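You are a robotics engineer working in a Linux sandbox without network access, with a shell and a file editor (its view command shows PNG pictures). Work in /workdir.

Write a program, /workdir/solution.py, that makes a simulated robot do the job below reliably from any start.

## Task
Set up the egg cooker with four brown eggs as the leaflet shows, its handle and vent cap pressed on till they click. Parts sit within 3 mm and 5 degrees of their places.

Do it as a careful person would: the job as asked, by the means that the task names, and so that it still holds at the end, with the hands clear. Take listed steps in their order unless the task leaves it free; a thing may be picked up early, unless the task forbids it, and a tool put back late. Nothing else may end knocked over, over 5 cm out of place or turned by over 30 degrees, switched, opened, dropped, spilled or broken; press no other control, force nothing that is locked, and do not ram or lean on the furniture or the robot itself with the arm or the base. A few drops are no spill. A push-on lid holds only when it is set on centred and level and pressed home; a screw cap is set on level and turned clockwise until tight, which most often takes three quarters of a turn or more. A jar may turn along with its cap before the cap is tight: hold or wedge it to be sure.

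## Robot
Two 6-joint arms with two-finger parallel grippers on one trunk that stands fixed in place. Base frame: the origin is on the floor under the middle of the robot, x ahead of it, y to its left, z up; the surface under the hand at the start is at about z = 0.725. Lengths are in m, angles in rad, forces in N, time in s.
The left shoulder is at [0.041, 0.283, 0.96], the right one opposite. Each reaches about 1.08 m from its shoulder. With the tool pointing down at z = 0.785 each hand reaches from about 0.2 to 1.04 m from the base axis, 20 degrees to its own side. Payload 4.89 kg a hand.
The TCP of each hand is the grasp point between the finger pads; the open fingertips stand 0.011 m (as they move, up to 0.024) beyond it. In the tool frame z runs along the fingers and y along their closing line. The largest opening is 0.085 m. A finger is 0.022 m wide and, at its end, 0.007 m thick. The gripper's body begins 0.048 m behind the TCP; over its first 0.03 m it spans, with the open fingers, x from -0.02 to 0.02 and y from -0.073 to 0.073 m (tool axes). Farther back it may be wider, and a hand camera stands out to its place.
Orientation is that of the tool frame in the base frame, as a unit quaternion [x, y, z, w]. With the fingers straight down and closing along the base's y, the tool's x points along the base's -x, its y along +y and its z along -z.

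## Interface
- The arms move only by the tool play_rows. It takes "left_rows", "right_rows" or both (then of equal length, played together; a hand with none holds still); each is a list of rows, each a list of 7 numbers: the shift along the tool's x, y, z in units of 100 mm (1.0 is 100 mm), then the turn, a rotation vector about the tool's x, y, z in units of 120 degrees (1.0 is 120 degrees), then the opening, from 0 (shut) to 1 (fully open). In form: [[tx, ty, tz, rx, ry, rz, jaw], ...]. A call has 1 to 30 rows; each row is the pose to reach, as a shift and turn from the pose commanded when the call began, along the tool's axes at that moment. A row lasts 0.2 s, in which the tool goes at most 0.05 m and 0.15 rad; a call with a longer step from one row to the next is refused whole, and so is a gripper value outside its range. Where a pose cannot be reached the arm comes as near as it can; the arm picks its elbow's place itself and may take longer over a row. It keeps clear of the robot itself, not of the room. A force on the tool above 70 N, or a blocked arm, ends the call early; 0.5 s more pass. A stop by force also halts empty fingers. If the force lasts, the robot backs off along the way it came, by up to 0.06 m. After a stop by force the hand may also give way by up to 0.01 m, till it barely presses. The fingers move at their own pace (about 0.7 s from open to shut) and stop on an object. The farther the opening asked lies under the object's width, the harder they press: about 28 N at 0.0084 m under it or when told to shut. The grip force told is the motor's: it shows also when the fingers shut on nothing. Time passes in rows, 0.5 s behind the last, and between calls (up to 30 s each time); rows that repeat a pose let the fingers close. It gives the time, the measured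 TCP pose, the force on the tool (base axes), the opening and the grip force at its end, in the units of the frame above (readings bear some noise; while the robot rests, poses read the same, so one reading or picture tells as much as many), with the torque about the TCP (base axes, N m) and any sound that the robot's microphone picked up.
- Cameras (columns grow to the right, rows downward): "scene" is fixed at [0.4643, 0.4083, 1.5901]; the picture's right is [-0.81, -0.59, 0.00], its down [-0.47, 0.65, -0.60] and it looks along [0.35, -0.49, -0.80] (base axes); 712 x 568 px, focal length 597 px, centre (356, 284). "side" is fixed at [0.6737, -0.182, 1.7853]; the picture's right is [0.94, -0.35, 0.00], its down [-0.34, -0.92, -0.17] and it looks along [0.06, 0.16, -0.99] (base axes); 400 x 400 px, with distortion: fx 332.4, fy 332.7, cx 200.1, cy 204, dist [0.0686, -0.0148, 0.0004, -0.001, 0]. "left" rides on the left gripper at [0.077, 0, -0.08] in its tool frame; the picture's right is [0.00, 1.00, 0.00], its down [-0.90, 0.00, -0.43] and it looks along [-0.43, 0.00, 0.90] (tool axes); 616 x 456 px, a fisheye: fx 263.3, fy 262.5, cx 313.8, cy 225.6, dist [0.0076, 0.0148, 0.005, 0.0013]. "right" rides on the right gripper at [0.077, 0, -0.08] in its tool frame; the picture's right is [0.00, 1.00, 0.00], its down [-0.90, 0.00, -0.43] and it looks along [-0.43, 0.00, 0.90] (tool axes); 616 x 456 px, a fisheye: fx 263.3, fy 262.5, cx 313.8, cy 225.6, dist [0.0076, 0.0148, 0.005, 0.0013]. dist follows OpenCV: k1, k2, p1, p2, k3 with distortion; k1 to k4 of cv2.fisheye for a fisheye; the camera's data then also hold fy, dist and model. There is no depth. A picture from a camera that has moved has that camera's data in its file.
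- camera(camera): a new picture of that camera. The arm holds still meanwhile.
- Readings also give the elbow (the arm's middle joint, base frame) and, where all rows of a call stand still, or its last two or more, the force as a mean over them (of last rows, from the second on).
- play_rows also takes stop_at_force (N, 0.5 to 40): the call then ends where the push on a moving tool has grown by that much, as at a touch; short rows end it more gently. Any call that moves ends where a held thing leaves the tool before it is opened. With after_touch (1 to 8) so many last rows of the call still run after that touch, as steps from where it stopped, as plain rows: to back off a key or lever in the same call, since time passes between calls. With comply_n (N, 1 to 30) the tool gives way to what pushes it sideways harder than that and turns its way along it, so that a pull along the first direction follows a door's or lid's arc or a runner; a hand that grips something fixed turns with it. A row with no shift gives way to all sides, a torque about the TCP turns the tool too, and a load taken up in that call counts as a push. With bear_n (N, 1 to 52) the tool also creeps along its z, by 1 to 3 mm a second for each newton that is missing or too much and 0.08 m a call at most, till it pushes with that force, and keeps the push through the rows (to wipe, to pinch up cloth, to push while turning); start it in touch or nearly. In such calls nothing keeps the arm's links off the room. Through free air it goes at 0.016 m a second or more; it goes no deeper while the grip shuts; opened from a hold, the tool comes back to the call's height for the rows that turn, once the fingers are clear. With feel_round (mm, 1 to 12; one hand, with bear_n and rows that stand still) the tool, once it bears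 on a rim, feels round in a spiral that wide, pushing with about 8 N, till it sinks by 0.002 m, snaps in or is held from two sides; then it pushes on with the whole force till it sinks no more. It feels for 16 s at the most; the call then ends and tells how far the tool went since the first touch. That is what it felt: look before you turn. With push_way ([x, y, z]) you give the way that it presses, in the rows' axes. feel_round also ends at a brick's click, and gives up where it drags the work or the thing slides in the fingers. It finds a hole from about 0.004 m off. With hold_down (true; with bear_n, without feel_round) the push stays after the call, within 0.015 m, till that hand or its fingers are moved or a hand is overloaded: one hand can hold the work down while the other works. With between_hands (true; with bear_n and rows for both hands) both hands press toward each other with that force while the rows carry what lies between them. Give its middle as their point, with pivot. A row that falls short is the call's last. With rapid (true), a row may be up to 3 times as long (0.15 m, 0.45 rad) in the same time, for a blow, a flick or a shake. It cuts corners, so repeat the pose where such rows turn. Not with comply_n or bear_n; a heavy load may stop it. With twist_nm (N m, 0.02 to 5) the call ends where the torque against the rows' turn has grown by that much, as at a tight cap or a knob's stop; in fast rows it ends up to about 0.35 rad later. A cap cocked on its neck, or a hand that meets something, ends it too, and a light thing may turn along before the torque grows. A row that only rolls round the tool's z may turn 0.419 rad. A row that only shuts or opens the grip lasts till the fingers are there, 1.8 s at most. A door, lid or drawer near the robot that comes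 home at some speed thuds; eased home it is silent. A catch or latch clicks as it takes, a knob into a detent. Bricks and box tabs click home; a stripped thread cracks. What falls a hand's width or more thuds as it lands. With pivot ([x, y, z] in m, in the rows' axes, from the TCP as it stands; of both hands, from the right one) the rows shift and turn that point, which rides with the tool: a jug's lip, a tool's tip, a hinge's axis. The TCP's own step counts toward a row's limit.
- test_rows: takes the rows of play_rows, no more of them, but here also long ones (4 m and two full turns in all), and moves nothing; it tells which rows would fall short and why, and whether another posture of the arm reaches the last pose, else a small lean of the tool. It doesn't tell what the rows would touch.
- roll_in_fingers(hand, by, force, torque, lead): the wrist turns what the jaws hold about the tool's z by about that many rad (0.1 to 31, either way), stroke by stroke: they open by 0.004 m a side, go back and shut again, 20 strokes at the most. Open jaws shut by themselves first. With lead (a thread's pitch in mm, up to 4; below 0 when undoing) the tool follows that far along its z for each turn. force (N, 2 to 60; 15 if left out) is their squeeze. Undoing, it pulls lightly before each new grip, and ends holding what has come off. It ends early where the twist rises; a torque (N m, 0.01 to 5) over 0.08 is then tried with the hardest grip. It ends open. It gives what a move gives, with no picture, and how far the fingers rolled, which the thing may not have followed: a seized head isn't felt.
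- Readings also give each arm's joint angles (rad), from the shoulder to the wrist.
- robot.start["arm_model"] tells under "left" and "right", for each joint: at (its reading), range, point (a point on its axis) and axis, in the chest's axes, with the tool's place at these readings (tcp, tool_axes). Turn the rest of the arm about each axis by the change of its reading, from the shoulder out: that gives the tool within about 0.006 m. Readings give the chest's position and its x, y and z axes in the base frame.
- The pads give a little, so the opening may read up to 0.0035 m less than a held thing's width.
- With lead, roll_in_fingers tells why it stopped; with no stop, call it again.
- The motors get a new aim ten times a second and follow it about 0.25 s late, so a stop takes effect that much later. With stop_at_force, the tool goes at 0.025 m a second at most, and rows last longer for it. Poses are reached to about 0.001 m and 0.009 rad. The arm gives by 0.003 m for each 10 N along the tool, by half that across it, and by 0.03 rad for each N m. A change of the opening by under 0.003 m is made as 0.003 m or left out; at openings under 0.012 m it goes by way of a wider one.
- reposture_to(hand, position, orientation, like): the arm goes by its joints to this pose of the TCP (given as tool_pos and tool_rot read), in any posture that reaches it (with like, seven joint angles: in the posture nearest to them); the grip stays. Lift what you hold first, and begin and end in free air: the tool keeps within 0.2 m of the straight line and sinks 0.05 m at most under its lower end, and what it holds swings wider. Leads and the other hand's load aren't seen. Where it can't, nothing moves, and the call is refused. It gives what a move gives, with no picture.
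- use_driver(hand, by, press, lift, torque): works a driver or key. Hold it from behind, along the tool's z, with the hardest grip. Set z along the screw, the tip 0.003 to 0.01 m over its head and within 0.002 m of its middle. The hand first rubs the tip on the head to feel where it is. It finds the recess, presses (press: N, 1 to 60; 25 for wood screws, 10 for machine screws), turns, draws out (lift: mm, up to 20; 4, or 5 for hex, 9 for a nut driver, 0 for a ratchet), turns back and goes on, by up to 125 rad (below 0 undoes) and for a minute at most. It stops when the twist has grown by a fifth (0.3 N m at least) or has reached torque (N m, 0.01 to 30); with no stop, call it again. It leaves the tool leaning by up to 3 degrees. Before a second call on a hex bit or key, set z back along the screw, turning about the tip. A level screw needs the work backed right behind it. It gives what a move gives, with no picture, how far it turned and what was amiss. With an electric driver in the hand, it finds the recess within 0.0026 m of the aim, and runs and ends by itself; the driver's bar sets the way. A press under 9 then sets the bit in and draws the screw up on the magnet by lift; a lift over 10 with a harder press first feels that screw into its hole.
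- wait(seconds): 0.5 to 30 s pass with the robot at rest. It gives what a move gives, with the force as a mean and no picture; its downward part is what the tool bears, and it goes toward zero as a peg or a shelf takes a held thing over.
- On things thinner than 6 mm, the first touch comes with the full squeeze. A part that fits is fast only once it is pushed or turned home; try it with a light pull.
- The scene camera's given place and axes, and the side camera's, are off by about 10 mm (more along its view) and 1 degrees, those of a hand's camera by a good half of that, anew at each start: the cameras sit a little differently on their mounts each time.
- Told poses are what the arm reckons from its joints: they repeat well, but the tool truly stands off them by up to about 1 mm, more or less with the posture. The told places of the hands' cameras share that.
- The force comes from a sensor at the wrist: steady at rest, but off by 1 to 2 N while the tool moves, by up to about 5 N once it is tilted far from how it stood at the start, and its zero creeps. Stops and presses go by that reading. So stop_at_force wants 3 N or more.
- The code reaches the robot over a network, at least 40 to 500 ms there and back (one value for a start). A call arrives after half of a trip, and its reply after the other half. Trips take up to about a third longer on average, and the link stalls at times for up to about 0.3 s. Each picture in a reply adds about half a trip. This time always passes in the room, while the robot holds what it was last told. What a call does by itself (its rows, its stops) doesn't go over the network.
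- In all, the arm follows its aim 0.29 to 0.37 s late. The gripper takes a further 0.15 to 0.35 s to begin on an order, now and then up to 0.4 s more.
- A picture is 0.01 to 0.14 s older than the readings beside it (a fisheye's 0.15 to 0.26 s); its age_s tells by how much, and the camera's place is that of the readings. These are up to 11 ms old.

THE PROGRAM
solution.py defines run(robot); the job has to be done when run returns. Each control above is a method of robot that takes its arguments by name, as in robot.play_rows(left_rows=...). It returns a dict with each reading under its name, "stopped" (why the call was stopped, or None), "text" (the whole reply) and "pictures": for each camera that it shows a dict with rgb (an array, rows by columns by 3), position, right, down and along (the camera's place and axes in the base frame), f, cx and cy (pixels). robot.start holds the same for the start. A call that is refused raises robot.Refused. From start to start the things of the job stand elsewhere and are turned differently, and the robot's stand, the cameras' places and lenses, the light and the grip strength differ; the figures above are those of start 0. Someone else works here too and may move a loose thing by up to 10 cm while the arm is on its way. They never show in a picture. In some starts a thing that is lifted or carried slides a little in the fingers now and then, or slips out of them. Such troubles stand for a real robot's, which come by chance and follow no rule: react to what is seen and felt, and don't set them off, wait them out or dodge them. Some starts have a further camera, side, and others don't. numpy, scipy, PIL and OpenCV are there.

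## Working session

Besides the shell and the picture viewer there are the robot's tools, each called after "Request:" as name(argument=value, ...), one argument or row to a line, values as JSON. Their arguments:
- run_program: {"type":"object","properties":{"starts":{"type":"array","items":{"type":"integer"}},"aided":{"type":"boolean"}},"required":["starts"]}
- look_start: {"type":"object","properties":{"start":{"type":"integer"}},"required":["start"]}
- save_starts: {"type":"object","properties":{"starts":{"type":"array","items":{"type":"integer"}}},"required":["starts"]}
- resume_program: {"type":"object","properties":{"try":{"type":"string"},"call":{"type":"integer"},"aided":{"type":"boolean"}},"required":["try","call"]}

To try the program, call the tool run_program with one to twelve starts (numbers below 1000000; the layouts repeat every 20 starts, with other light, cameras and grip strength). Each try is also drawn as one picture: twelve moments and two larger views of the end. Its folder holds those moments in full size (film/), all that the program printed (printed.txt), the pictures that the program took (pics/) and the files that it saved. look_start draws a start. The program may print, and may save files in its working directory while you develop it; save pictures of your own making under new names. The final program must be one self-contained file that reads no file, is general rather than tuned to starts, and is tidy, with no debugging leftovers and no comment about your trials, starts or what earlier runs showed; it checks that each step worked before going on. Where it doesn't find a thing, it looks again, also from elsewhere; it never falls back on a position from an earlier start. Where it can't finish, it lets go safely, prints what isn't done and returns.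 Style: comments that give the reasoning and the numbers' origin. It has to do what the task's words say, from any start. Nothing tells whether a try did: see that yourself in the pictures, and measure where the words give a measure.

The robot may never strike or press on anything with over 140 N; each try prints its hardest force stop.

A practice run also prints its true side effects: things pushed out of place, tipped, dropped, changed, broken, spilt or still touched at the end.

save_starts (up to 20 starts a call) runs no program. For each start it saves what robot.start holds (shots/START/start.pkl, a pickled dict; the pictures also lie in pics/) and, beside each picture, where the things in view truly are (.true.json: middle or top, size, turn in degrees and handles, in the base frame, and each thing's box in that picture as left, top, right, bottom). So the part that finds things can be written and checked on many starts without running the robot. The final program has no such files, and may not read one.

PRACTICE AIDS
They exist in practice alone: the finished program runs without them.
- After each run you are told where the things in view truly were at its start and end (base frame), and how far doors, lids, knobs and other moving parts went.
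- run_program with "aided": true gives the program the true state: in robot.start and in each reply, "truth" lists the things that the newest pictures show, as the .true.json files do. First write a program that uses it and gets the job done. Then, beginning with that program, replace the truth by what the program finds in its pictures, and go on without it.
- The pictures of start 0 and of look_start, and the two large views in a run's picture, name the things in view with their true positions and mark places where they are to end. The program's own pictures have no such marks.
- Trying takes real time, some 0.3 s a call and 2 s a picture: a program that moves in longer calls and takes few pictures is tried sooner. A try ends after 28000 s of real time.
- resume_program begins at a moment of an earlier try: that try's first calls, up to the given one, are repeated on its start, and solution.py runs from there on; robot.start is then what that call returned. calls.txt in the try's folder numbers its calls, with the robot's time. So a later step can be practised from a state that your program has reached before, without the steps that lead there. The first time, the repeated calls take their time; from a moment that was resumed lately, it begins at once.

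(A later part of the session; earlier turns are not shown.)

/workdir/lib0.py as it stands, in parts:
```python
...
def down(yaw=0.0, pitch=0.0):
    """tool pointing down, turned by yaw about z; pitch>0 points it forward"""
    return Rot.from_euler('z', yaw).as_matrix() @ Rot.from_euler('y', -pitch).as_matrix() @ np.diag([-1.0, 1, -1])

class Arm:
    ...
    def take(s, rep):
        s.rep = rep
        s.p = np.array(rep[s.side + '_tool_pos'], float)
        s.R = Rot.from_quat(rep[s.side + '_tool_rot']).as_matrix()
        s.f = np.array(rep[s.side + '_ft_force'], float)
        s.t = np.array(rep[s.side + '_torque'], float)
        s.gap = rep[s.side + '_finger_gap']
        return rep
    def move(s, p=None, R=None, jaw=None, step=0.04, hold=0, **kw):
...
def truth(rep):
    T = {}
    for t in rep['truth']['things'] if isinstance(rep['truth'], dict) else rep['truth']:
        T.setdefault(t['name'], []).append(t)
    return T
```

View /workdir/v/a.png

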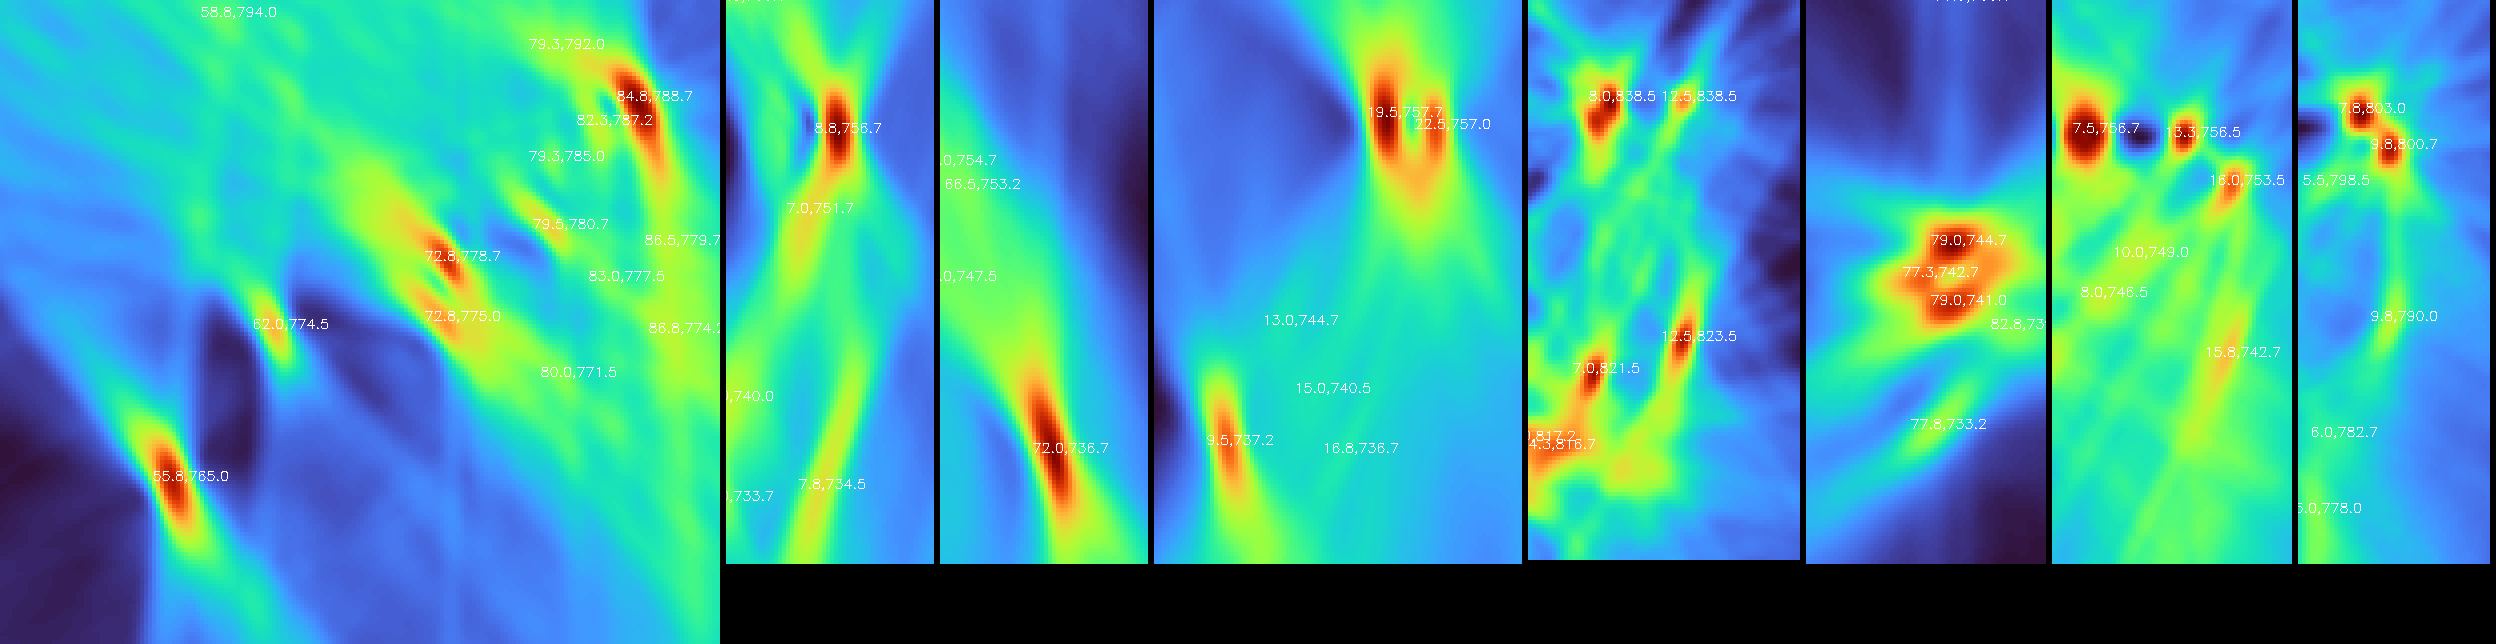

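```bash
cd /workdir; cat > ex3.py <<'E'
LOG=[]
def snap(a, tag):
    rep = a.r.camera(camera=a.side)
    LOG.append(dict(tag=tag, side=a.side, pic=rep['pictures'][a.side], p=a.p, R=a.R, truth=rep.get('truth'), gap=a.gap))
    return rep
def say(a, tag):
    r=a.rep
    extra=[l for l in r['text'].split('\n') if not l.startswith(('left_','right_','chest','time'))]
    print(tag, r['time'], np.round(a.p,4).tolist(), 'F',a.f.tolist(), 'T',a.t.tolist(), a.gap, r[a.side+'_finger_force'], r['stopped'], extra)
def run(robot):
  try:
    L, Rr = Arm(robot, 'left'), Arm(robot, 'right')
    T = truth(robot.start)
    def pos(a, name, show=False):
        T.update(truth(a.r.camera(camera=a.side)))
        if show: print('   ', T[name])
        return np.array(T[name][0]['centre'])
    Rr.move([0.6,-0.35,1.0])
    a=L
    a.move([0.66,-0.0,0.85], down()); say(a,'m')
    for k in range(3): a.move([0.66,-0.0,0.85], down()); say(a,'corr')
    for k in range(2): a.move([0.6605,-0.0005,0.85], down()); say(a,'corr')
    for w in (85,65,52,43,32,17,0):
        a.move([0.66,0,0.76], jaw=w/85, hold=3)
        a.move([0.66,0,0.73], step=0.002, stop_at_force=3); say(a,f'touch {w}')
    a.move([0.66,0,0.85])
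    b=pos(a,'egg cooker base'); a.move([b[0]-0.04,b[1],0.85]); b=pos(a,'egg cooker base',1)
    a.move([b[0]-0.04,b[1],0.80],down()); say(a,'in base')
    for k in range(5):
        a.move(a.p+[-0.025,0,0], step=0.005); say(a,'pull')
    a.move(a.p+[0.01,0,0]); a.move(a.p+[0,0,0.07]); b=pos(a,'egg cooker base',1)
    # rack
    r=pos(a,'egg rack'); a.move([r[0],r[1],0.85],jaw=25/85); r=pos(a,'egg rack',1)
    yaw=np.radians(T['egg rack'][0]['yaw']+90+45)
    a.move([r[0],r[1],0.80],down(yaw)); a.move([r[0],r[1],0.80],down(yaw)); snap(a,'over rack')
    a.move([r[0],r[1],0.766],step=0.005,stop_at_force=5); say(a,'at hub'); snap(a,'at hub')
    a.move(jaw=0); say(a,'grip'); snap(a,'grip')
    a.move(a.p+[0,0,0.07],step=0.02,hold=3); say(a,'lift'); snap(a,'rack lifted'); pos(a,'egg rack',1)
    yb=np.radians(T['egg cooker base'][0]['yaw']+90+45)
    a.move([b[0],b[1],a.p[2]],down(yb),step=0.02); b=pos(a,'egg cooker base',1); r=pos(a,'egg rack',1)
    a.move(a.p+[b[0]-r[0],b[1]-r[1],-0.01]); snap(a,'rack over base'); say(a,'over')
    a.move(a.p+[0,0,-0.03],step=0.002,stop_at_force=4); say(a,'touch'); snap(a,'rack touch'); pos(a,'egg rack',1)
    a.move(hold=5,bear_n=8,feel_round=3); say(a,'feel'); pos(a,'egg rack',1); pos(a,'egg cooker base',1)
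    a.move(jaw=25/85); say(a,'open'); a.move(a.p+[0,0,0.06]); snap(a,'rack in'); pos(a,'egg rack',1)
    a.move([0.65,0.25,0.95],down())
    # handle
    a=Rr
    h=pos(a,'rack handle'); a.move([h[0],h[1],0.87],down(),jaw=40/85); h=pos(a,'rack handle',1)
    a.move([h[0],h[1],0.83]); snap(a,'over handle'); a.move([h[0],h[1],0.809],step=0.01); a.move(jaw=0); say(a,'grip'); snap(a,'handle grip')
    a.move(a.p+[0,0,0.08],step=0.02,hold=3); say(a,'lift'); snap(a,'handle lifted'); 
    a.move([0.7,-0.1,0.89],step=0.02)
    L.move([0.7,0.04,0.87],down(-np.pi/2,0.0)); L.move([0.7,-0.02+0.03,0.87],down(-np.pi/2,0.8)); snap(L,'handle side'); L.move([0.7,0.1,0.92]); L.move([0.65,0.25,0.95],down())
    r=pos(a,'egg rack',1); a.move([r[0],r[1],0.885],step=0.02); h=pos(a,'rack handle',1); r=pos(a,'egg rack',1)
    a.move(a.p+[r[0]-h[0],r[1]-h[1],-0.008]); snap(a,'handle over'); say(a,'over')
    a.move(a.p+[0,0,-0.02],step=0.002,stop_at_force=3); say(a,'touch'); snap(a,'handle touch'); pos(a,'rack handle',1)
    for k in range(10):
        a.move(a.p+[0,0,-0.0015],hold=2); say(a,'press')
        if a.f[2]>32: break
    pos(a,'rack handle',1); pos(a,'egg rack',1)
    a.move(jaw=40/85); say(a,'open'); a.move(a.p+[0,0,0.04]); snap(a,'handle in'); pos(a,'rack handle',1)
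    a.move([0.65,-0.3,0.95],down())
    # eggs
    a=L
    r=pos(a,'egg rack',1); yr=np.radians(T['egg rack'][0]['yaw']+90)
    eggs=sorted([np.array(t['centre']) for t in T['brown egg']],key=lambda p:p[0])
    for e,k,g in zip(eggs,(-45,45,-135,135),(40,38,34,0)):
        a.move([e[0],e[1],0.86],down(),jaw=60/85); pos(a,'brown egg')
        e=min([np.array(t['centre']) for t in T['brown egg']],key=lambda p:np.linalg.norm(p-e))
        a.move([e[0],e[1],0.82]); snap(a,'over egg'); a.move([e[0],e[1],0.782],step=0.005,stop_at_force=4); say(a,'at egg')
        a.move(jaw=g/85); say(a,'grip'); snap(a,'egg grip')
        a.move(a.p+[0,0,0.09],step=0.02,hold=3); say(a,'lift'); snap(a,'egg lifted')
        b=yr+np.radians(k); c=r[:2]+0.0445*np.array([np.cos(b),np.sin(b)])
        y=(b+np.pi/2)%np.pi-np.pi/2
        a.move(a.p+[0,0,0.035]); a.move([c[0],c[1],a.p[2]],down(y),step=0.02); a.move([c[0],c[1],0.85],step=0.02); snap(a,'egg over'); say(a,'over')
        a.move([c[0],c[1],0.815],step=0.002,stop_at_force=3); say(a,'touch')
        a.move(jaw=52/85); a.move(a.p+[0,0,0.08]); snap(a,'egg in'); pos(a,'brown egg'); print([(t['centre'],t['tilt'],t['foot_top_z']) for t in T['brown egg']],c)
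    a.move([0.6,0.3,0.95],down())
    a=Rr
    l=pos(a,'dome lid'); a.move([l[0],l[1],0.92],down(),jaw=50/85); l=pos(a,'dome lid',1)
    a.move([l[0],l[1],0.87]); snap(a,'over lid'); a.move([l[0],l[1],0.849],step=0.005,stop_at_force=4); a.move(jaw=0); say(a,'grip'); snap(a,'lid grip')
    a.move(a.p+[0,0,0.135],step=0.02,hold=3); say(a,'lift'); snap(a,'lid lifted')
    a.move([r[0],r[1],a.p[2]],step=0.02); a.move([r[0],r[1],0.93],step=0.02); snap(a,'lid over'); l=pos(a,'dome lid',1); b=pos(a,'egg cooker base',1)
    a.move(a.p+[b[0]-l[0],b[1]-l[1],-0.02]); snap(a,'lid near')
    a.move(a.p+[0,0,-0.025],step=0.002,stop_at_force=4); say(a,'touch'); pos(a,'dome lid',1)
    a.move(jaw=50/85); a.move(a.p+[0,0,0.04]); snap(a,'lid on'); l=pos(a,'dome lid',1)
    c=pos(a,'steam vent cap'); a.move([c[0],c[1],0.94]); a.move([c[0],c[1],0.83],jaw=50/85); c=pos(a,'steam vent cap',1)
    a.move([c[0],c[1],0.79]); snap(a,'over cap'); a.move([c[0],c[1],0.7665],step=0.005,stop_at_force=4); a.move(jaw=0); say(a,'grip'); snap(a,'cap grip')
    a.move(a.p+[0,0,0.17],step=0.02,hold=3); say(a,'lift'); snap(a,'cap lifted')
    a.move([0.66,-0.13,0.94],step=0.02)
    L.move([0.66,0.04,0.95],down(-np.pi/2,0.0)); L.move([0.66,-0.02,0.92],down(-np.pi/2,1.0)); snap(L,'cap side'); L.move([0.66,0.1,0.96]); L.move([0.6,0.3,0.95],down())
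    a.move([l[0],l[1],0.93],step=0.02); l=pos(a,'dome lid',1); c=pos(a,'steam vent cap',1)
    a.move(a.p+[l[0]-c[0],l[1]-c[1],-0.006]); snap(a,'cap over')
    a.move(a.p+[0,0,-0.02],step=0.002,stop_at_force=3); say(a,'touch'); snap(a,'cap touch'); pos(a,'steam vent cap',1)
    for k in range(10):
        a.move(a.p+[0,0,-0.0015],hold=2); say(a,'press')
        if a.f[2]>32: break
    a.move(jaw=50/85); say(a,'open'); a.move(a.p+[0,0,0.04]); snap(a,'cap on'); pos(a,'steam vent cap',1)
    a.move([0.65,-0.3,1.0],down())
  finally:
    pickle.dump(LOG, open('log.pkl','wb'))
E
cat lib0.py ex3.py > solution.py
```

```text
(no output)
```

Request:
run_program(
  starts=[8],
  aided=true,
)

```text
start 8: the program ran to its end; ended at 341 s after 242 calls; force stops 0; side effects: cooker egg1 on the floor; picture: runs/005_start8/film.png
truly, at the start (base frame, m): egg cooker base middle [0.876, -0.045, 0.757], turned -92.0 degrees; egg rack middle [0.877, 0.184, 0.745], turned -104.0 degrees; brown egg middle [0.702, 0.277, 0.767], turned -104.0 degrees; brown egg middle [0.775, 0.259, 0.767], turned -104.0 degrees; brown egg middle [0.684, 0.204, 0.767], turned -104.0 degrees; brown egg middle [0.757, 0.186, 0.767], turned -104.0 degrees; dome lid middle [0.861, -0.289, 0.786], turned -84.0 degrees; rack handle middle [0.701, -0.245, 0.769], turned -84.0 degrees; steam vent cap middle [0.712, -0.355, 0.745], turned -84.0 degrees; white prep board middle [0.807, 0.212, 0.741], turned -104.0 degrees; grey prep board middle [0.802, -0.295, 0.735], turned -84.0 degrees
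truly, at the end (base frame, m): egg cooker base middle [0.774, -0.048, 0.757], turned -96.0 degrees; egg rack middle [0.592, 0.249, 0.739], turned 123.0 degrees; brown egg middle [0.703, 0.277, 0.767], turned -105.0 degrees; brown egg middle [1.202, 0.768, 0.02], turned -62.0 degrees; brown egg middle [0.684, 0.204, 0.767], turned -104.0 degrees; brown egg middle [0.594, 0.292, 0.766], turned 122.0 degrees; dome lid middle [0.776, -0.047, 0.837], turned -85.0 degrees; rack handle middle [0.65, 0.13, 0.738], turned -24.0 degrees; steam vent cap middle [0.772, -0.051, 0.9], turned -76.0 degrees; white prep board middle [0.807, 0.212, 0.741], turned -104.0 degrees; grey prep board middle [0.802, -0.295, 0.735], turned -84.0 degrees; yellow beaker middle [0.885, -0.55, 0.769], turned -90.0 degrees
 (right hand): the force on the tool changed by as much as was asked; the commanded pose now lies on the row's line, as far along as the tool got ["right joints allow a turn about the tool's z of: [2.618, -3.316]", "stopped in row 3 (right hand): the force on the tool changed by as much as was asked; the commanded pose now lies on the row's line, as far along as the tool got"]
    [{'name': 'steam vent cap', 'centre': [0.776, -0.047, 0.903], 'size': [0.032, 0.032, 0.024], 'yaw': -84.0, 'tilt': 1, 'foot_top_z': [0.891, 0.915]}]
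press 322.9 [0.7763, -0.0466, 0.9242] F [0.0, -1.2, 2.2] T [0.15, -0.03, 0.0] 0.0314 23.7 None ["right joints allow a turn about the tool's z of: [2.618, -3.316]"]
press 324.2 [0.7763, -0.0466, 0.924] F [-0.4, -1.3, 5.8] T [0.14, -0.02, 0.01] 0.0314 24.0 None ["right joints allow a turn about the tool's z of: [2.618, -3.316]"]
press 325.6 [0.7764, -0.0465, 0.924] F [-0.6, -1.2, 7.7] T [0.12, -0.02, 0.01] 0.0314 24.0 None ["right joints allow a turn about the tool's z of: [2.618, -3.316]"]
press 327.0 [0.7767, -0.0464, 0.924] F [-1.1, -1.6, 10.9] T [0.16, -0.01, 0.01] 0.0314 23.9 None ["right joints allow a turn about the tool's z of: [2.618, -3.316]"]
press 328.3 [0.7766, -0.0464, 0.9239] F [-0.1, -1.5, 12.5] T [0.18, -0.08, 0.01] 0.0314 23.8 None ["right joints allow a turn about the tool's z of: [2.618, -3.316]"]
press 329.7 [0.7765, -0.0463, 0.9239] F [-0.6, -1.6, 16.0] T [0.14, -0.07, 0.0] 0.0314 23.5 None ["right joints allow a turn about the tool's z of: [2.618, -3.316]"]
press 331.0 [0.7766, -0.0464, 0.9238] F [-1.6, 0.1, 17.5] T [0.19, -0.11, 0.01] 0.0314 24.1 None ["right joints allow a turn about the tool's z of: [2.618, -3.316]"]
press 332.4 [0.7767, -0.0464, 0.9233] F [-1.5, -1.6, 19.2] T [0.13, -0.07, 0.01] 0.0314 23.4 None ["right joints allow a turn about the tool's z of: [2.618, -3.316]"]
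press 333.8 [0.7765, -0.0463, 0.9225] F [-2.1, -2.1, 21.5] T [0.12, 0.01, 0.01] 0.0314 24.2 None ["right joints allow a turn about the tool's z of: [2.618, -3.316]"]
press 335.1 [0.777, -0.0462, 0.9212] F [-3.3, -2.8, 22.3] T [0.2, 0.05, 0.0] 0.0314 23.5 None ["right joints allow a turn about the tool's z of: [2.618, -3.316]"]
open 337.3 [0.7779, -0.0461, 0.9215] F [0.0, -0.8, -1.0] T [0.1, 0.0, 0.0] 0.0503 0.0 None ["right joints allow a turn about the tool's z of: [2.618, -3.316]"]
    [{'name': 'steam vent cap', 'centre': [0.772, -0.051, 0.9], 'size': [0.032, 0.032, 0.024], 'yaw': -76.0, 'tilt': 40, 'foot_top_z': [0.877, 0.924]}]
```

```bash
cd /workdir; cat > pp.sh <<'E'
sed -E "s/\"(left|right) joints allow[^\"]*\",? ?//; s/, 'size': \[[^]]*\]//; s/'name': //; s/stopped in row ([0-9]+) \((left|right) hand\): the force on the tool changed by as much as was asked; the commanded pose now lies on the row's line, as far along as the tool got/FSTOP\1/g; s/ None \[\]//" $1
E
bash pp.sh runs/005_start8/printed.txt | cut -c1-420 | head -110
```

```text
m 4.1 [0.6598, 0.0, 0.8499] F [-0.6, -0.1, 0.2] T [0.0, -0.07, -0.01] 0.0851 0.0
corr 5.0 [0.6599, 0.0004, 0.8499] F [-0.5, 0.0, 0.1] T [-0.02, -0.05, -0.01] 0.0851 0.1
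corr 6.0 [0.66, -0.0006, 0.8511] F [-0.2, 0.4, 0.1] T [-0.07, 0.0, -0.03] 0.0851 0.0
corr 7.0 [0.6607, 0.0006, 0.8496] F [-0.1, -0.1, 0.3] T [0.01, -0.02, -0.01] 0.0851 0.0
corr 7.9 [0.6599, -0.0007, 0.8497] F [-0.2, 0.0, 0.3] T [0.01, -0.03, -0.02] 0.0851 0.0
corr 8.9 [0.6609, -0.0004, 0.8498] F [-0.6, -0.3, 0.6] T [0.05, -0.07, 0.0] 0.0851 0.0
touch 85 14.6 [0.6599, -0.0006, 0.7351] F [-0.1, 0.1, 1.7] T [0.02, 0.04, 0.02] 0.0851 0.0 FSTOP15 ["FSTOP15"]
touch 65 19.1 [0.6603, 0.0002, 0.742] F [-0.5, 0.1, 0.6] T [0.01, -0.06, 0.02] 0.0651 0.0 FSTOP12 ["FSTOP12"]
touch 52 23.3 [0.66, 0.0004, 0.745] F [-0.1, -0.6, 1.3] T [0.08, 0.01, -0.01] 0.0525 0.0 FSTOP10 ["FSTOP10"]
touch 43 27.3 [0.6601, -0.0007, 0.7463] F [-0.2, -0.3, 1.1] T [0.06, 0.0, -0.01] 0.0433 0.4 FSTOP9 ["FSTOP9"]
touch 32 31.2 [0.6602, 0.0002, 0.7476] F [0.0, -0.3, 1.2] T [0.06, 0.04, 0.0] 0.0326 0.2 FSTOP9 ["FSTOP9"]
touch 17 35.1 [0.6599, 0.0001, 0.7484] F [0.0, -0.5, 1.0] T [0.08, -0.01, 0.0] 0.0178 0.1 FSTOP8 ["FSTOP8"]
touch 0 39.0 [0.6602, 0.0002, 0.7482] F [-0.8, -0.4, 1.0] T [0.07, -0.07, 0.0] 0.0 16.9 FSTOP9 ["FSTOP9"]
    [{'egg cooker base', 'centre': [0.876, -0.045, 0.757], 'yaw': -92.0, 'tilt': 0, 'foot_top_z': [0.725, 0.789]}]
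in base 44.1 [0.838, -0.0456, 0.8003] F [5.3, -3.0, 2.4] T [0.12, -0.1, 0.0] 0.0 15.0
pull 46.1 [0.813, -0.0449, 0.8006] F [3.6, 0.3, 2.5] T [0.03, -0.03, -0.02] 0.0 13.8
pull 48.0 [0.7876, -0.0455, 0.8004] F [4.3, -1.4, -0.1] T [0.1, -0.01, 0.01] 0.0 14.1
pull 50.0 [0.7624, -0.0452, 0.801] F [3.4, 0.7, 0.8] T [-0.01, -0.07, -0.01] 0.0 14.1
pull 52.0 [0.7375, -0.0453, 0.8009] F [4.1, -0.5, 0.6] T [0.09, -0.04, 0.0] 0.0 14.0
pull 53.9 [0.7124, -0.0452, 0.8013] F [4.6, 0.3, 0.8] T [0.02, -0.02, 0.0] 0.0 14.0
    [{'egg cooker base', 'centre': [0.775, -0.048, 0.757], 'yaw': -94.0, 'tilt': 0, 'foot_top_z': [0.725, 0.789]}]
    [{'egg rack', 'centre': [0.877, 0.184, 0.745], 'yaw': -104.0, 'tilt': 0, 'foot_top_z': [0.733, 0.757]}]
at hub 64.0 [0.8773, 0.1844, 0.774] F [-0.3, 0.1, 0.8] T [-0.01, -0.01, -0.01] 0.0248 0.1 FSTOP7 ["FSTOP7"]
grip 65.6 [0.8773, 0.1844, 0.7741] F [-0.6, 0.0, 0.6] T [-0.05, -0.06, 0.0] 0.0181 24.0
lift 68.0 [0.8774, 0.1843, 0.844] F [0.0, 0.0, -1.7] T [0.01, 0.01, -0.03] 0.0181 23.7
    [{'egg rack', 'centre': [0.878, 0.184, 0.815], 'yaw': -104.0, 'tilt': 0, 'foot_top_z': [0.803, 0.827]}]
    [{'egg cooker base', 'centre': [0.775, -0.048, 0.757], 'yaw': -94.0, 'tilt': 0, 'foot_top_z': [0.725, 0.789]}]
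    [{'egg rack', 'centre': [0.775, -0.048, 0.815], 'yaw': -94.0, 'tilt': 0, 'foot_top_z': [0.802, 0.827]}]
over 73.5 [0.775, -0.0477, 0.8348] F [-0.3, -0.7, -0.5] T [0.12, -0.02, -0.03] 0.0181 24.1
touch 77.0 [0.7753, -0.0478, 0.8161] F [-0.5, -0.6, 0.4] T [0.05, -0.06, -0.02] 0.0181 24.1 FSTOP12 ["FSTOP12"]
    [{'egg rack', 'centre': [0.775, -0.048, 0.787], 'yaw': -94.0, 'tilt': 0, 'foot_top_z': [0.775, 0.799]}]
feel 94.8 [0.7738, -0.0481, 0.8122] F [3.3, -0.7, 5.1] T [-0.03, -0.21, -0.07] 0.0181 23.5 None ['the left tool went since the first touch: [-0.0012, -0.0001, -0.0042]']
    [{'egg rack', 'centre': [0.773, -0.049, 0.787], 'yaw': -88.0, 'tilt': 0, 'foot_top_z': [0.775, 0.799]}]
    [{'egg cooker base', 'centre': [0.774, -0.048, 0.757], 'yaw': -96.0, 'tilt': 0, 'foot_top_z': [0.725, 0.789]}]
open 102.0 [0.7738, -0.048, 0.8122] F [-0.2, -0.4, -0.1] T [0.06, 0.01, 0.0] 0.0204 0.0
    [{'egg rack', 'centre': [0.772, -0.049, 0.843], 'yaw': -89.0, 'tilt': 1, 'foot_top_z': [0.831, 0.856]}]
    [{'rack handle', 'centre': [0.701, -0.245, 0.769], 'yaw': -84.0, 'tilt': 0, 'foot_top_z': [0.735, 0.803]}]
grip 112.9 [0.7012, -0.245, 0.8086] F [-0.4, -0.6, 0.1] T [0.09, -0.04, 0.02] 0.0189 23.7
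lift 115.3 [0.7007, -0.2448, 0.8887] F [0.6, -0.8, -0.9] T [0.1, 0.1, -0.01] 0.0189 23.7
    [{'egg rack', 'centre': [0.649, 0.249, 0.925], 'yaw': -131.0, 'tilt': 0, 'foot_top_z': [0.913, 0.938]}]
    [{'rack handle', 'centre': [0.666, 0.155, 0.843], 'yaw': -84.0, 'tilt': 3, 'foot_top_z': [0.808, 0.877]}]
    [{'egg rack', 'centre': [0.65, 0.271, 0.928], 'yaw': -132.0, 'tilt': 4, 'foot_top_z': [0.908, 0.947]}]
over 134.5 [0.6667, 0.1532, 0.8825] F [5.0, -53.2, -3.6] T [2.65, 0.31, 0.37] 0.0189 23.6 None ['right hand out of reach, approached as far as the arm can: row 1 (row 1: the arm would meet the other arm; short by 0.039 m and 0.0 rad)', ]
touch 136.2 [0.6671, 0.1537, 0.8811] F [-0.1, -1.9, -0.6] T [0.17, 0.01, 0.03] 0.0189 23.4 FSTOP4 ["FSTOP4"]
    [{'rack handle', 'centre': [0.666, 0.156, 0.842], 'yaw': -84.0, 'tilt': 3, 'foot_top_z': [0.807, 0.876]}]
press 138.1 [0.6661, 0.1536, 0.88] F [0.9, -1.7, 0.5] T [0.21, 0.11, 0.02] 0.0189 23.7
press 139.5 [0.6664, 0.1534, 0.8785] F [0.3, -1.6, 0.8] T [0.18, 0.06, 0.03] 0.0189 23.3
press 140.8 [0.6665, 0.1529, 0.8773] F [0.2, -2.0, 1.7] T [0.25, 0.03, 0.02] 0.0189 23.8
press 142.2 [0.6667, 0.1529, 0.8763] F [0.1, -2.1, 2.6] T [0.25, 0.03, 0.02] 0.0189 24.0
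press 143.5 [0.6667, 0.1534, 0.8749] F [0.3, -3.9, 2.9] T [0.41, 0.07, 0.05] 0.0189 24.0
press 144.9 [0.6671, 0.1534, 0.8738] F [0.0, -3.5, 3.5] T [0.43, 0.07, 0.05] 0.0189 23.4
press 146.2 [0.6669, 0.153, 0.8728] F [0.5, -3.9, 4.0] T [0.5, 0.09, 0.02] 0.0189 23.4
press 147.6 [0.6671, 0.1531, 0.8713] F [-0.2, -3.5, 4.2] T [0.45, 0.02, 0.04] 0.0189 24.4
press 149.0 [0.6666, 0.1532, 0.8701] F [0.5, -3.7, 4.0] T [0.49, 0.08, 0.02] 0.0189 23.5
press 150.3 [0.6674, 0.1533, 0.8687] F [-0.5, -4.3, 4.4] T [0.56, 0.0, 0.06] 0.0189 23.9
    [{'rack handle', 'centre': [0.667, 0.156, 0.829], 'yaw': -83.0, 'tilt': 4, 'foot_top_z': [0.795, 0.864]}]
    [{'egg rack', 'centre': [0.65, 0.273, 0.924], 'yaw': -133.0, 'tilt': 7, 'foot_top_z': [0.899, 0.949]}]
open 154.3 [0.6679, 0.1511, 0.8689] F [0.8, -6.4, -1.7] T [0.35, 0.04, 0.02] 0.0396 0.0
    [{'rack handle', 'centre': [0.65, 0.13, 0.738], 'yaw': -24.0, 'tilt': 96, 'foot_top_z': [0.721, 0.754]}]
    [{'egg rack', 'centre': [0.65, 0.27, 0.926], 'yaw': -134.0, 'tilt': 5, 'foot_top_z': [0.905, 0.947]}]
at egg 165.0 [0.6854, 0.2043, 0.8317] F [-1.3, 0.0, 2.3] T [-0.04, -0.02, -0.02] 0.0348 0.1 FSTOP2 ["FSTOP2"]
grip 170.8 [0.6853, 0.2042, 0.8318] F [-0.1, -0.5, 2.8] T [-0.06, 0.02, -0.02] 0.0348 0.1
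lift 173.4 [0.6852, 0.2045, 0.9204] F [-0.4, -0.2, -2.0] T [0.04, -0.04, -0.03] 0.0352 0.1
over 180.6 [0.6507, 0.2257, 0.8498] F [0.3, 0.1, -1.1] T [-0.02, 0.06, 0.0] 0.0377 0.0
touch 183.5 [0.6503, 0.2256, 0.8351] F [-1.3, -0.7, 0.0] T [0.07, -0.09, -0.01] 0.0381 0.1 FSTOP10 ["FSTOP10"]
[([0.702, 0.277, 0.767], 0, [0.738, 0.795]), ([0.775, 0.259, 0.767], 0, [0.739, 0.795]), ([0.684, 0.204, 0.767], 3, [0.737, 0.797]), ([0.757, 0.186, 0.767], 4, [0.736, 0.797])] [0.65077663 0.22550678]
at egg 193.7 [0.7022, 0.2776, 0.7815] F [-0.8, -0.1, -0.1] T [0.01, -0.12, -0.01] 0.0599 0.0
grip 195.7 [0.7023, 0.2774, 0.7817] F [-0.8, -0.4, 0.0] T [0.04, -0.14, 0.0] 0.0411 10.4
lift 198.3 [0.7018, 0.2772, 0.8716] F [-0.2, -0.6, -1.2] T [0.09, -0.03, -0.03] 0.0411 11.0
over 201.8 [0.6944, 0.2714, 0.8496] F [-0.2, 0.0, -0.8] T [0.0, -0.03, -0.01] 0.0411 10.9
touch 206.5 [0.6942, 0.2705, 0.8154] F [-0.4, -0.5, -0.5] T [0.06, -0.05, 0.0] 0.0411 11.1
[([0.703, 0.278, 0.767], 12, [0.733, 0.801]), ([0.775, 0.259, 0.767], 0, [0.739, 0.795]), ([0.684, 0.204, 0.767], 3, [0.737, 0.797]), ([0.757, 0.186, 0.767], 4, [0.736, 0.797])] [0.69449322 0.27077663]
at egg 214.8 [0.7572, 0.1867, 0.7823] F [-0.1, 0.0, -0.1] T [0.0, -0.02, -0.01] 0.0607 0.1
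grip 217.1 [0.7574, 0.1863, 0.7823] F [-0.2, -0.6, 2.2] T [0.02, -0.03, -0.02] 0.0411 23.0
lift 219.7 [0.7568, 0.1863, 0.8722] F [-0.1, 0.2, -1.9] T [-0.02, 0.0, -0.03] 0.0411 22.9
over 224.8 [0.6057, 0.2695, 0.8504] F [-0.7, -0.4, -0.9] T [0.04, -0.1, -0.01] 0.0411 23.1
touch 229.5 [0.6054, 0.2694, 0.8148] F [-0.3, -0.6, -0.8] T [0.09, -0.03, -0.01] 0.0411 23.0
[([0.703, 0.277, 0.767], 12, [0.733, 0.801]), ([0.775, 0.259, 0.767], 0, [0.739, 0.795]), ([0.684, 0.204, 0.767], 3, [0.737, 0.797]), ([0.596, 0.292, 0.767], 102, [0.736, 0.798])] [0.60550678 0.26922337]
at egg 238.3 [0.7749, 0.2593, 0.7821] F [-0.4, -0.2, -0.3] T [0.04, -0.05, 0.0] 0.0599 0.0
grip 240.5 [0.775, 0.2592, 0.7822] F [-0.4, -0.2, 0.0] T [0.04, -0.06, 0.0] 0.0411 24.1
lift 243.1 [0.774, 0.2589, 0.8721] F [-0.7, -0.1, -2.0] T [0.03, -0.1, -0.04] 0.0411 23.4
over 248.9 [0.6494, 0.315, 0.8504] F [-1.0, -0.3, -0.9] T [0.05, -0.12, -0.01] 0.0411 23.9
touch 253.5 [0.6487, 0.3146, 0.8145] F [-0.4, 0.1, -0.6] T [0.0, -0.05, 0.01] 0.0411 23.5
[([0.703, 0.277, 0.767], 12, [0.733, 0.801]), ([1.202, 0.768, 0.021], 76, [-0.015, 0.056]), ([0.684, 0.204, 0.767], 3, [0.737, 0.797]), ([0.594, 0.292, 0.766], 102, [0.737, 0.796])] [0.64922337 0.31449322]
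    [{'dome lid', 'centre': [0.861, -0.289, 0.786], 'yaw': -84.0, 'tilt': 0, 'foot_top_z': [0.733, 0.839]}]
grip 267.6 [0.8615, -0.2892, 0.8492] F [-0.8, -0.2, 0.7] T [0.22, 0.07, 0.05] 0.0248 23.9
lift 270.6 [0.861, -0.2893, 0.9838] F [-0.1, -0.7, -2.5] T [0.09, -0.01, 0.0] 0.0248 24.0
    [{'dome lid', 'centre': [0.661, 0.24, 0.898], 'yaw': -85.0, 'tilt': 1, 'foot_top_z': [0.843, 0.953]}]
    [{'egg cooker base', 'centre': [0.774, -0.048, 0.757], 'yaw': -96.0, 'tilt': 0, 'foot_top_z': [0.725, 0.789]}]
touch 285.3 [0.7768, -0.0442, 0.9212] F [-0.1, -0.3, -1.5] T [0.04, 0.0, 0.01] 0.0248 24.2
    [{'dome lid', 'centre': [0.778, -0.044, 0.858], 'yaw': -84.0, 'tilt': 1, 'foot_top_z': [0.803, 0.912]}]
    [{'dome lid', 'centre': [0.776, -0.047, 0.837], 'yaw': -85.0, 'tilt': 6, 'foot_top_z': [0.772, 0.902]}]
    [{'steam vent cap', 'centre': [0.712, -0.355, 0.745], 'yaw': -84.0, 'tilt': 0, 'foot_top_z': [0.733, 0.757]}]
grip 298.0 [0.7124, -0.3546, 0.7663] F [-0.1, -0.8, -1.0] T [0.08, -0.01, 0.0] 0.0314 23.5
lift 301.4 [0.7113, -0.3545, 0.9364] F [0.3, -0.7, -1.4] T [0.08, 0.05, -0.01] 0.0314 23.7
    [{'dome lid', 'centre': [0.776, -0.047, 0.837], 'yaw': -85.0, 'tilt': 6, 'foot_top_z': [0.772, 0.902]}]
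    [{'steam vent cap', 'centre': [0.776, -0.047, 0.909], 'yaw': -84.0, 'tilt': 1, 'foot_top_z': [0.897, 0.921]}]
touch 321.0 [0.7763, -0.0466, 0.9243] F [-0.4, -1.0, 0.1] T [0.13, -0.09, 0.01] 0.0314 24.1 FSTOP3 ["FSTOP3"]
    [{'steam vent cap', 'centre': [0.776, -0.047, 0.903], 'yaw': -84.0, 'tilt': 1, 'foot_top_z': [0.891, 0.915]}]
press 322.9 [0.7763, -0.0466, 0.9242] F [0.0, -1.2, 2.2] T [0.15, -0.03, 0.0] 0.0314 23.7
press 324.2 [0.7763, -0.0466, 0.924] F [-0.4, -1.3, 5.8] T [0.14, -0.02, 0.01] 0.0314 24.0
press 325.6 [0.7764, -0.0465, 0.924] F [-0.6, -1.2, 7.7] T [0.12, -0.02, 0.01] 0.0314 24.0
press 327.0 [0.7767, -0.0464, 0.924] F [-1.1, -1.6, 10.9] T [0.16, -0.01, 0.01] 0.0314 23.9
press 328.3 [0.7766, -0.0464, 0.9239] F [-0.1, -1.5, 12.5] T [0.18, -0.08, 0.01] 0.0314 23.8
press 329.7 [0.7765, -0.0463, 0.9239] F [-0.6, -1.6, 16.0] T [0.14, -0.07, 0.0] 0.0314 23.5
press 331.0 [0.7766, -0.0464, 0.9238] F [-1.6, 0.1, 17.5] T [0.19, -0.11, 0.01] 0.0314 24.1
press 332.4 [0.7767, -0.0464, 0.9233] F [-1.5, -1.6, 19.2] T [0.13, -0.07, 0.01] 0.0314 23.4
press 333.8 [0.7765, -0.0463, 0.9225] F [-2.1, -2.1, 21.5] T [0.12, 0.01, 0.01] 0.0314 24.2
press 335.1 [0.777, -0.0462, 0.9212] F [-3.3, -2.8, 22.3] T [0.2, 0.05, 0.0] 0.0314 23.5
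open 337.3 [0.7779, -0.0461, 0.9215] F [0.0, -0.8, -1.0] T [0.1, 0.0, 0.0] 0.0503 0.0
```

View /workdir/runs/005_start8/film.png

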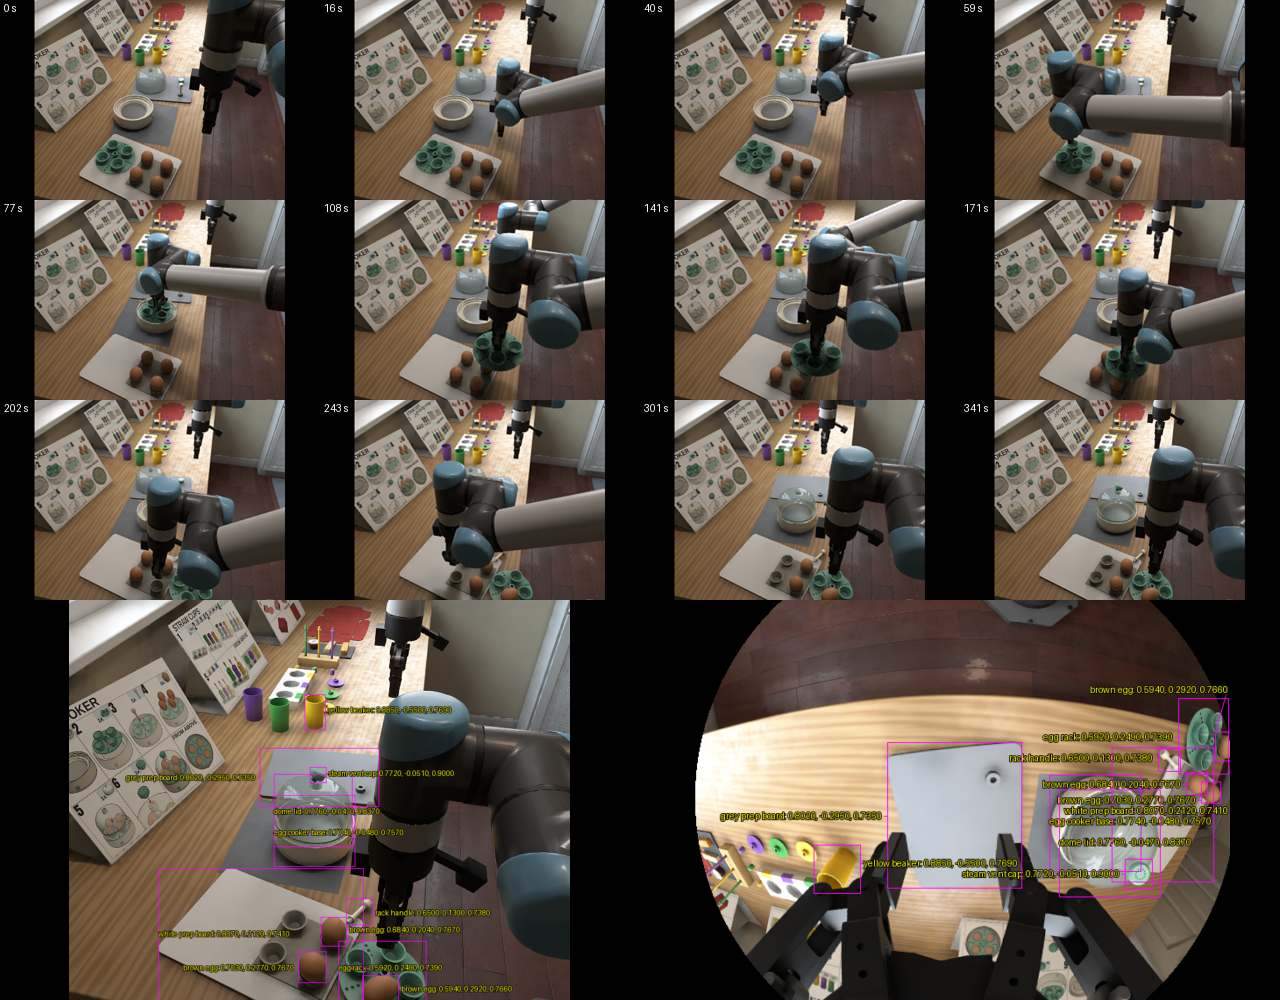

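```bash
cd /workdir; python3 - <<'E'
s=open('ex3.py').read()
head=s[:s.index("    Rr.move([0.6,-0.35,1.0])")]
open('exhead.py','w').write(head)
open('ex4.py','w').write(head+'''
    a=L
    def rows(d,n=1,hold=0,**kw):
        d=a.R.T@np.array(d)*10
        a.take(robot.play_rows(left_rows=[[*map(float,d*k/n),0,0,0,a.jaw] for k in range(1,n+1)]+[[*map(float,d),0,0,0,a.jaw]]*hold,**kw))
        print(np.round(a.R.T@np.zeros(3)+a.p*1e3,1), np.round(Rot.from_matrix(a.R@down().T).as_rotvec()*1e3), a.f)
    r=pos(a,'egg rack'); a.move([r[0],r[1],0.85],down(),jaw=23/85); r=pos(a,'egg rack',1)
    print('zero')
    for k in range(3): rows([0,0,0])
    print('x')
    for k in range(4): rows([0.0003,0,0])
    for k in range(4): rows([-0.0003,0,0])
    print('y')
    for k in range(4): rows([0,0.0003,0])
    for k in range(4): rows([0,-0.0003,0])
    print('z')
    for k in range(3): rows([0,0,-0.01])
    for k in range(3): rows([0,0,0.01])
    print('z slow')
    for k in range(3): rows([0,0,-0.01],5,stop_at_force=5)
    for yy in (45,0):
      for w in (22,25):
        yaw=np.radians(T['egg rack'][0]['yaw']+90+yy)
        a.move([r[0],r[1],0.79],down(yaw),jaw=w/85); a.move([r[0],r[1],0.785],down(yaw))
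        a.move([r[0],r[1],0.762],step=0.002,stop_at_force=3); say(a,f'at hub {yy} {w}'); pos(a,'egg rack',1); snap(a,'x')
        a.move([r[0],r[1],0.79])
    print(robot.test_rows(left_rows=[[-1.0,0,0,0,0,0,1]]))
  finally:
    pickle.dump(LOG, open('log.pkl','wb'))
''')
E
cat lib0.py ex4.py > solution.py
```

```text
(no output)
```

Request:
run_program(
  starts=[9],
  aided=true,
)

```text
start 9: the program ran to its end; ended at 71 s after 56 calls; force stops 0; side effects: none; picture: runs/006_start9/film.png
truly, at the start (base frame, m): egg cooker base middle [0.782, -0.05, 0.757], turned -99.0 degrees; egg rack middle [0.839, 0.18, 0.745], turned -86.0 degrees; brown egg middle [0.644, 0.213, 0.767], turned -86.0 degrees; brown egg middle [0.719, 0.219, 0.767], turned -86.0 degrees; brown egg middle [0.649, 0.139, 0.767], turned -86.0 degrees; brown egg middle [0.724, 0.144, 0.767], turned -86.0 degrees; dome lid middle [0.875, -0.328, 0.786], turned -92.0 degrees; rack handle middle [0.722, -0.263, 0.769], turned -92.0 degrees; steam vent cap middle [0.719, -0.373, 0.745], turned -92.0 degrees; white prep board middle [0.764, 0.185, 0.741], turned -86.0 degrees; grey prep board middle [0.815, -0.326, 0.735], turned -92.0 degrees
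truly, at the end (base frame, m): egg cooker base middle [0.782, -0.05, 0.757], turned -99.0 degrees; egg rack middle [0.839, 0.18, 0.745], turned -86.0 degrees; brown egg middle [0.644, 0.213, 0.767], turned -86.0 degrees; brown egg middle [0.719, 0.219, 0.767], turned -86.0 degrees; brown egg middle [0.649, 0.139, 0.767], turned -86.0 degrees; brown egg middle [0.724, 0.144, 0.767], turned -86.0 degrees; dome lid middle [0.875, -0.328, 0.786], turned -92.0 degrees; rack handle middle [0.722, -0.263, 0.769], turned -92.0 degrees; steam vent cap middle [0.719, -0.373, 0.745], turned -92.0 degrees; white prep board middle [0.764, 0.185, 0.741], turned -86.0 degrees; grey prep board middle [0.815, -0.326, 0.735], turned -92.0 degrees; egg cooker leaflet middle [1.213, -0.01, 0.858], turned -96.0 degrees
t': 0, 'foot_top_z': [0.733, 0.757]}]
at hub 0 22 60.0 [0.8389, 0.1789, 0.7615] F [-0.3, 0.0, 0.1] T [-0.01, -0.05, 0.01] 0.0219 0.1 None ["left joints allow a turn about the tool's z of: [3.142, -2.793]"]
    [{'name': 'egg rack', 'centre': [0.839, 0.18, 0.745], 'size': [0.144, 0.144, 0.024], 'yaw': -86.0, 'tilt': 0, 'foot_top_z': [0.733, 0.757]}]
at hub 0 25 68.5 [0.8388, 0.1802, 0.762] F [-0.6, 0.4, 0.2] T [-0.04, -0.08, 0.0] 0.0251 0.1 None ["left joints allow a turn about the tool's z of: [3.142, -2.793]"]
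    [{'name': 'egg rack', 'centre': [0.839, 0.18, 0.745], 'size': [0.144, 0.144, 0.024], 'yaw': -86.0, 'tilt': 0, 'foot_top_z': [0.733, 0.757]}]
{'stopped': None, 'text': 'every row is in reach', 'every row is in reach': '', 'truth': [{'name': 'egg cooker base', 'centre': [0.782, -0.05, 0.757], 'size': [0.171, 0.171, 0.064], 'yaw': -99.0, 'tilt': 0, 'foot_top_z': [0.725, 0.789]}, {'name': 'egg rack', 'centre': [0.839, 0.18, 0.745], 'size': [0.144, 0.144, 0.024], 'yaw': -86.0, 'tilt': 0, 'foot_top_z': [0.733, 0.757]}, {'name': 'brown egg', 'centre': [0.644, 0.213, 0.767], 'size': [0.043, 0.043, 0.057], 'yaw': -86.0, 'tilt': 0, 'foot_top_z': [0.739, 0.795]}, {'name': 'brown egg', 'centre': [0.719, 0.219, 0.767], 'size': [0.043, 0.043, 0.057], 'yaw': -86.0, 'tilt': 0, 'foot_top_z': [0.739, 0.795]}, {'name': 'brown egg', 'centre': [0.649, 0.139, 0.767], 'size': [0.043, 0.043, 0.057], 'yaw': -86.0, 'tilt': 0, 'foot_top_z': [0.739, 0.795]}, {'name': 'brown egg', 'centre': [0.724, 0.144, 0.767], 'size': [0.043, 0.043, 0.057], 'yaw': -86.0, 'tilt': 0, 'foot_top_z': [0.739, 0.795]}, {'name': 'dome lid', 'centre': [0.875, -0.328, 0.786], 'size': [0.159, 0.159, 0.106], 'yaw': -92.0, 'tilt': 0, 'foot_top_z': [0.733, 0.839]}, {'name': 'rack handle', 'centre': [0.722, -0.263, 0.769], 'size': [0.019, 0.019, 0.068], 'yaw': -92.0, 'tilt': 0, 'foot_top_z': [0.735, 0.803]}, {'name': 'steam vent cap', 'centre': [0.719, -0.373, 0.745], 'size': [0.032, 0.032, 0.024], 'yaw': -92.0, 'tilt': 0, 'foot_top_z': [0.733, 0.757]}, {'name': 'white prep board', 'centre': [0.764, 0.185, 0.741], 'size': [0.22, 0.3, 0.032], 'yaw': -86.0, 'tilt': 0, 'foot_top_z': [0.725, 0.757]}, {'name': 'grey prep board', 'centre': [0.815, -0.326, 0.735], 'size': [0.22, 0.3, 0.02], 'yaw': -92.0, 'tilt': 0, 'foot_top_z': [0.725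, 0.745]}, {'name': 'egg cooker leaflet', 'centre': [1.213, -0.01, 0.858], 'size': [0.42, 0.193, 0.265], 'yaw': -96.0, 'tilt': 0, 'foot_top_z': [0.725, 0.99]}], 'pictures': {}}
```

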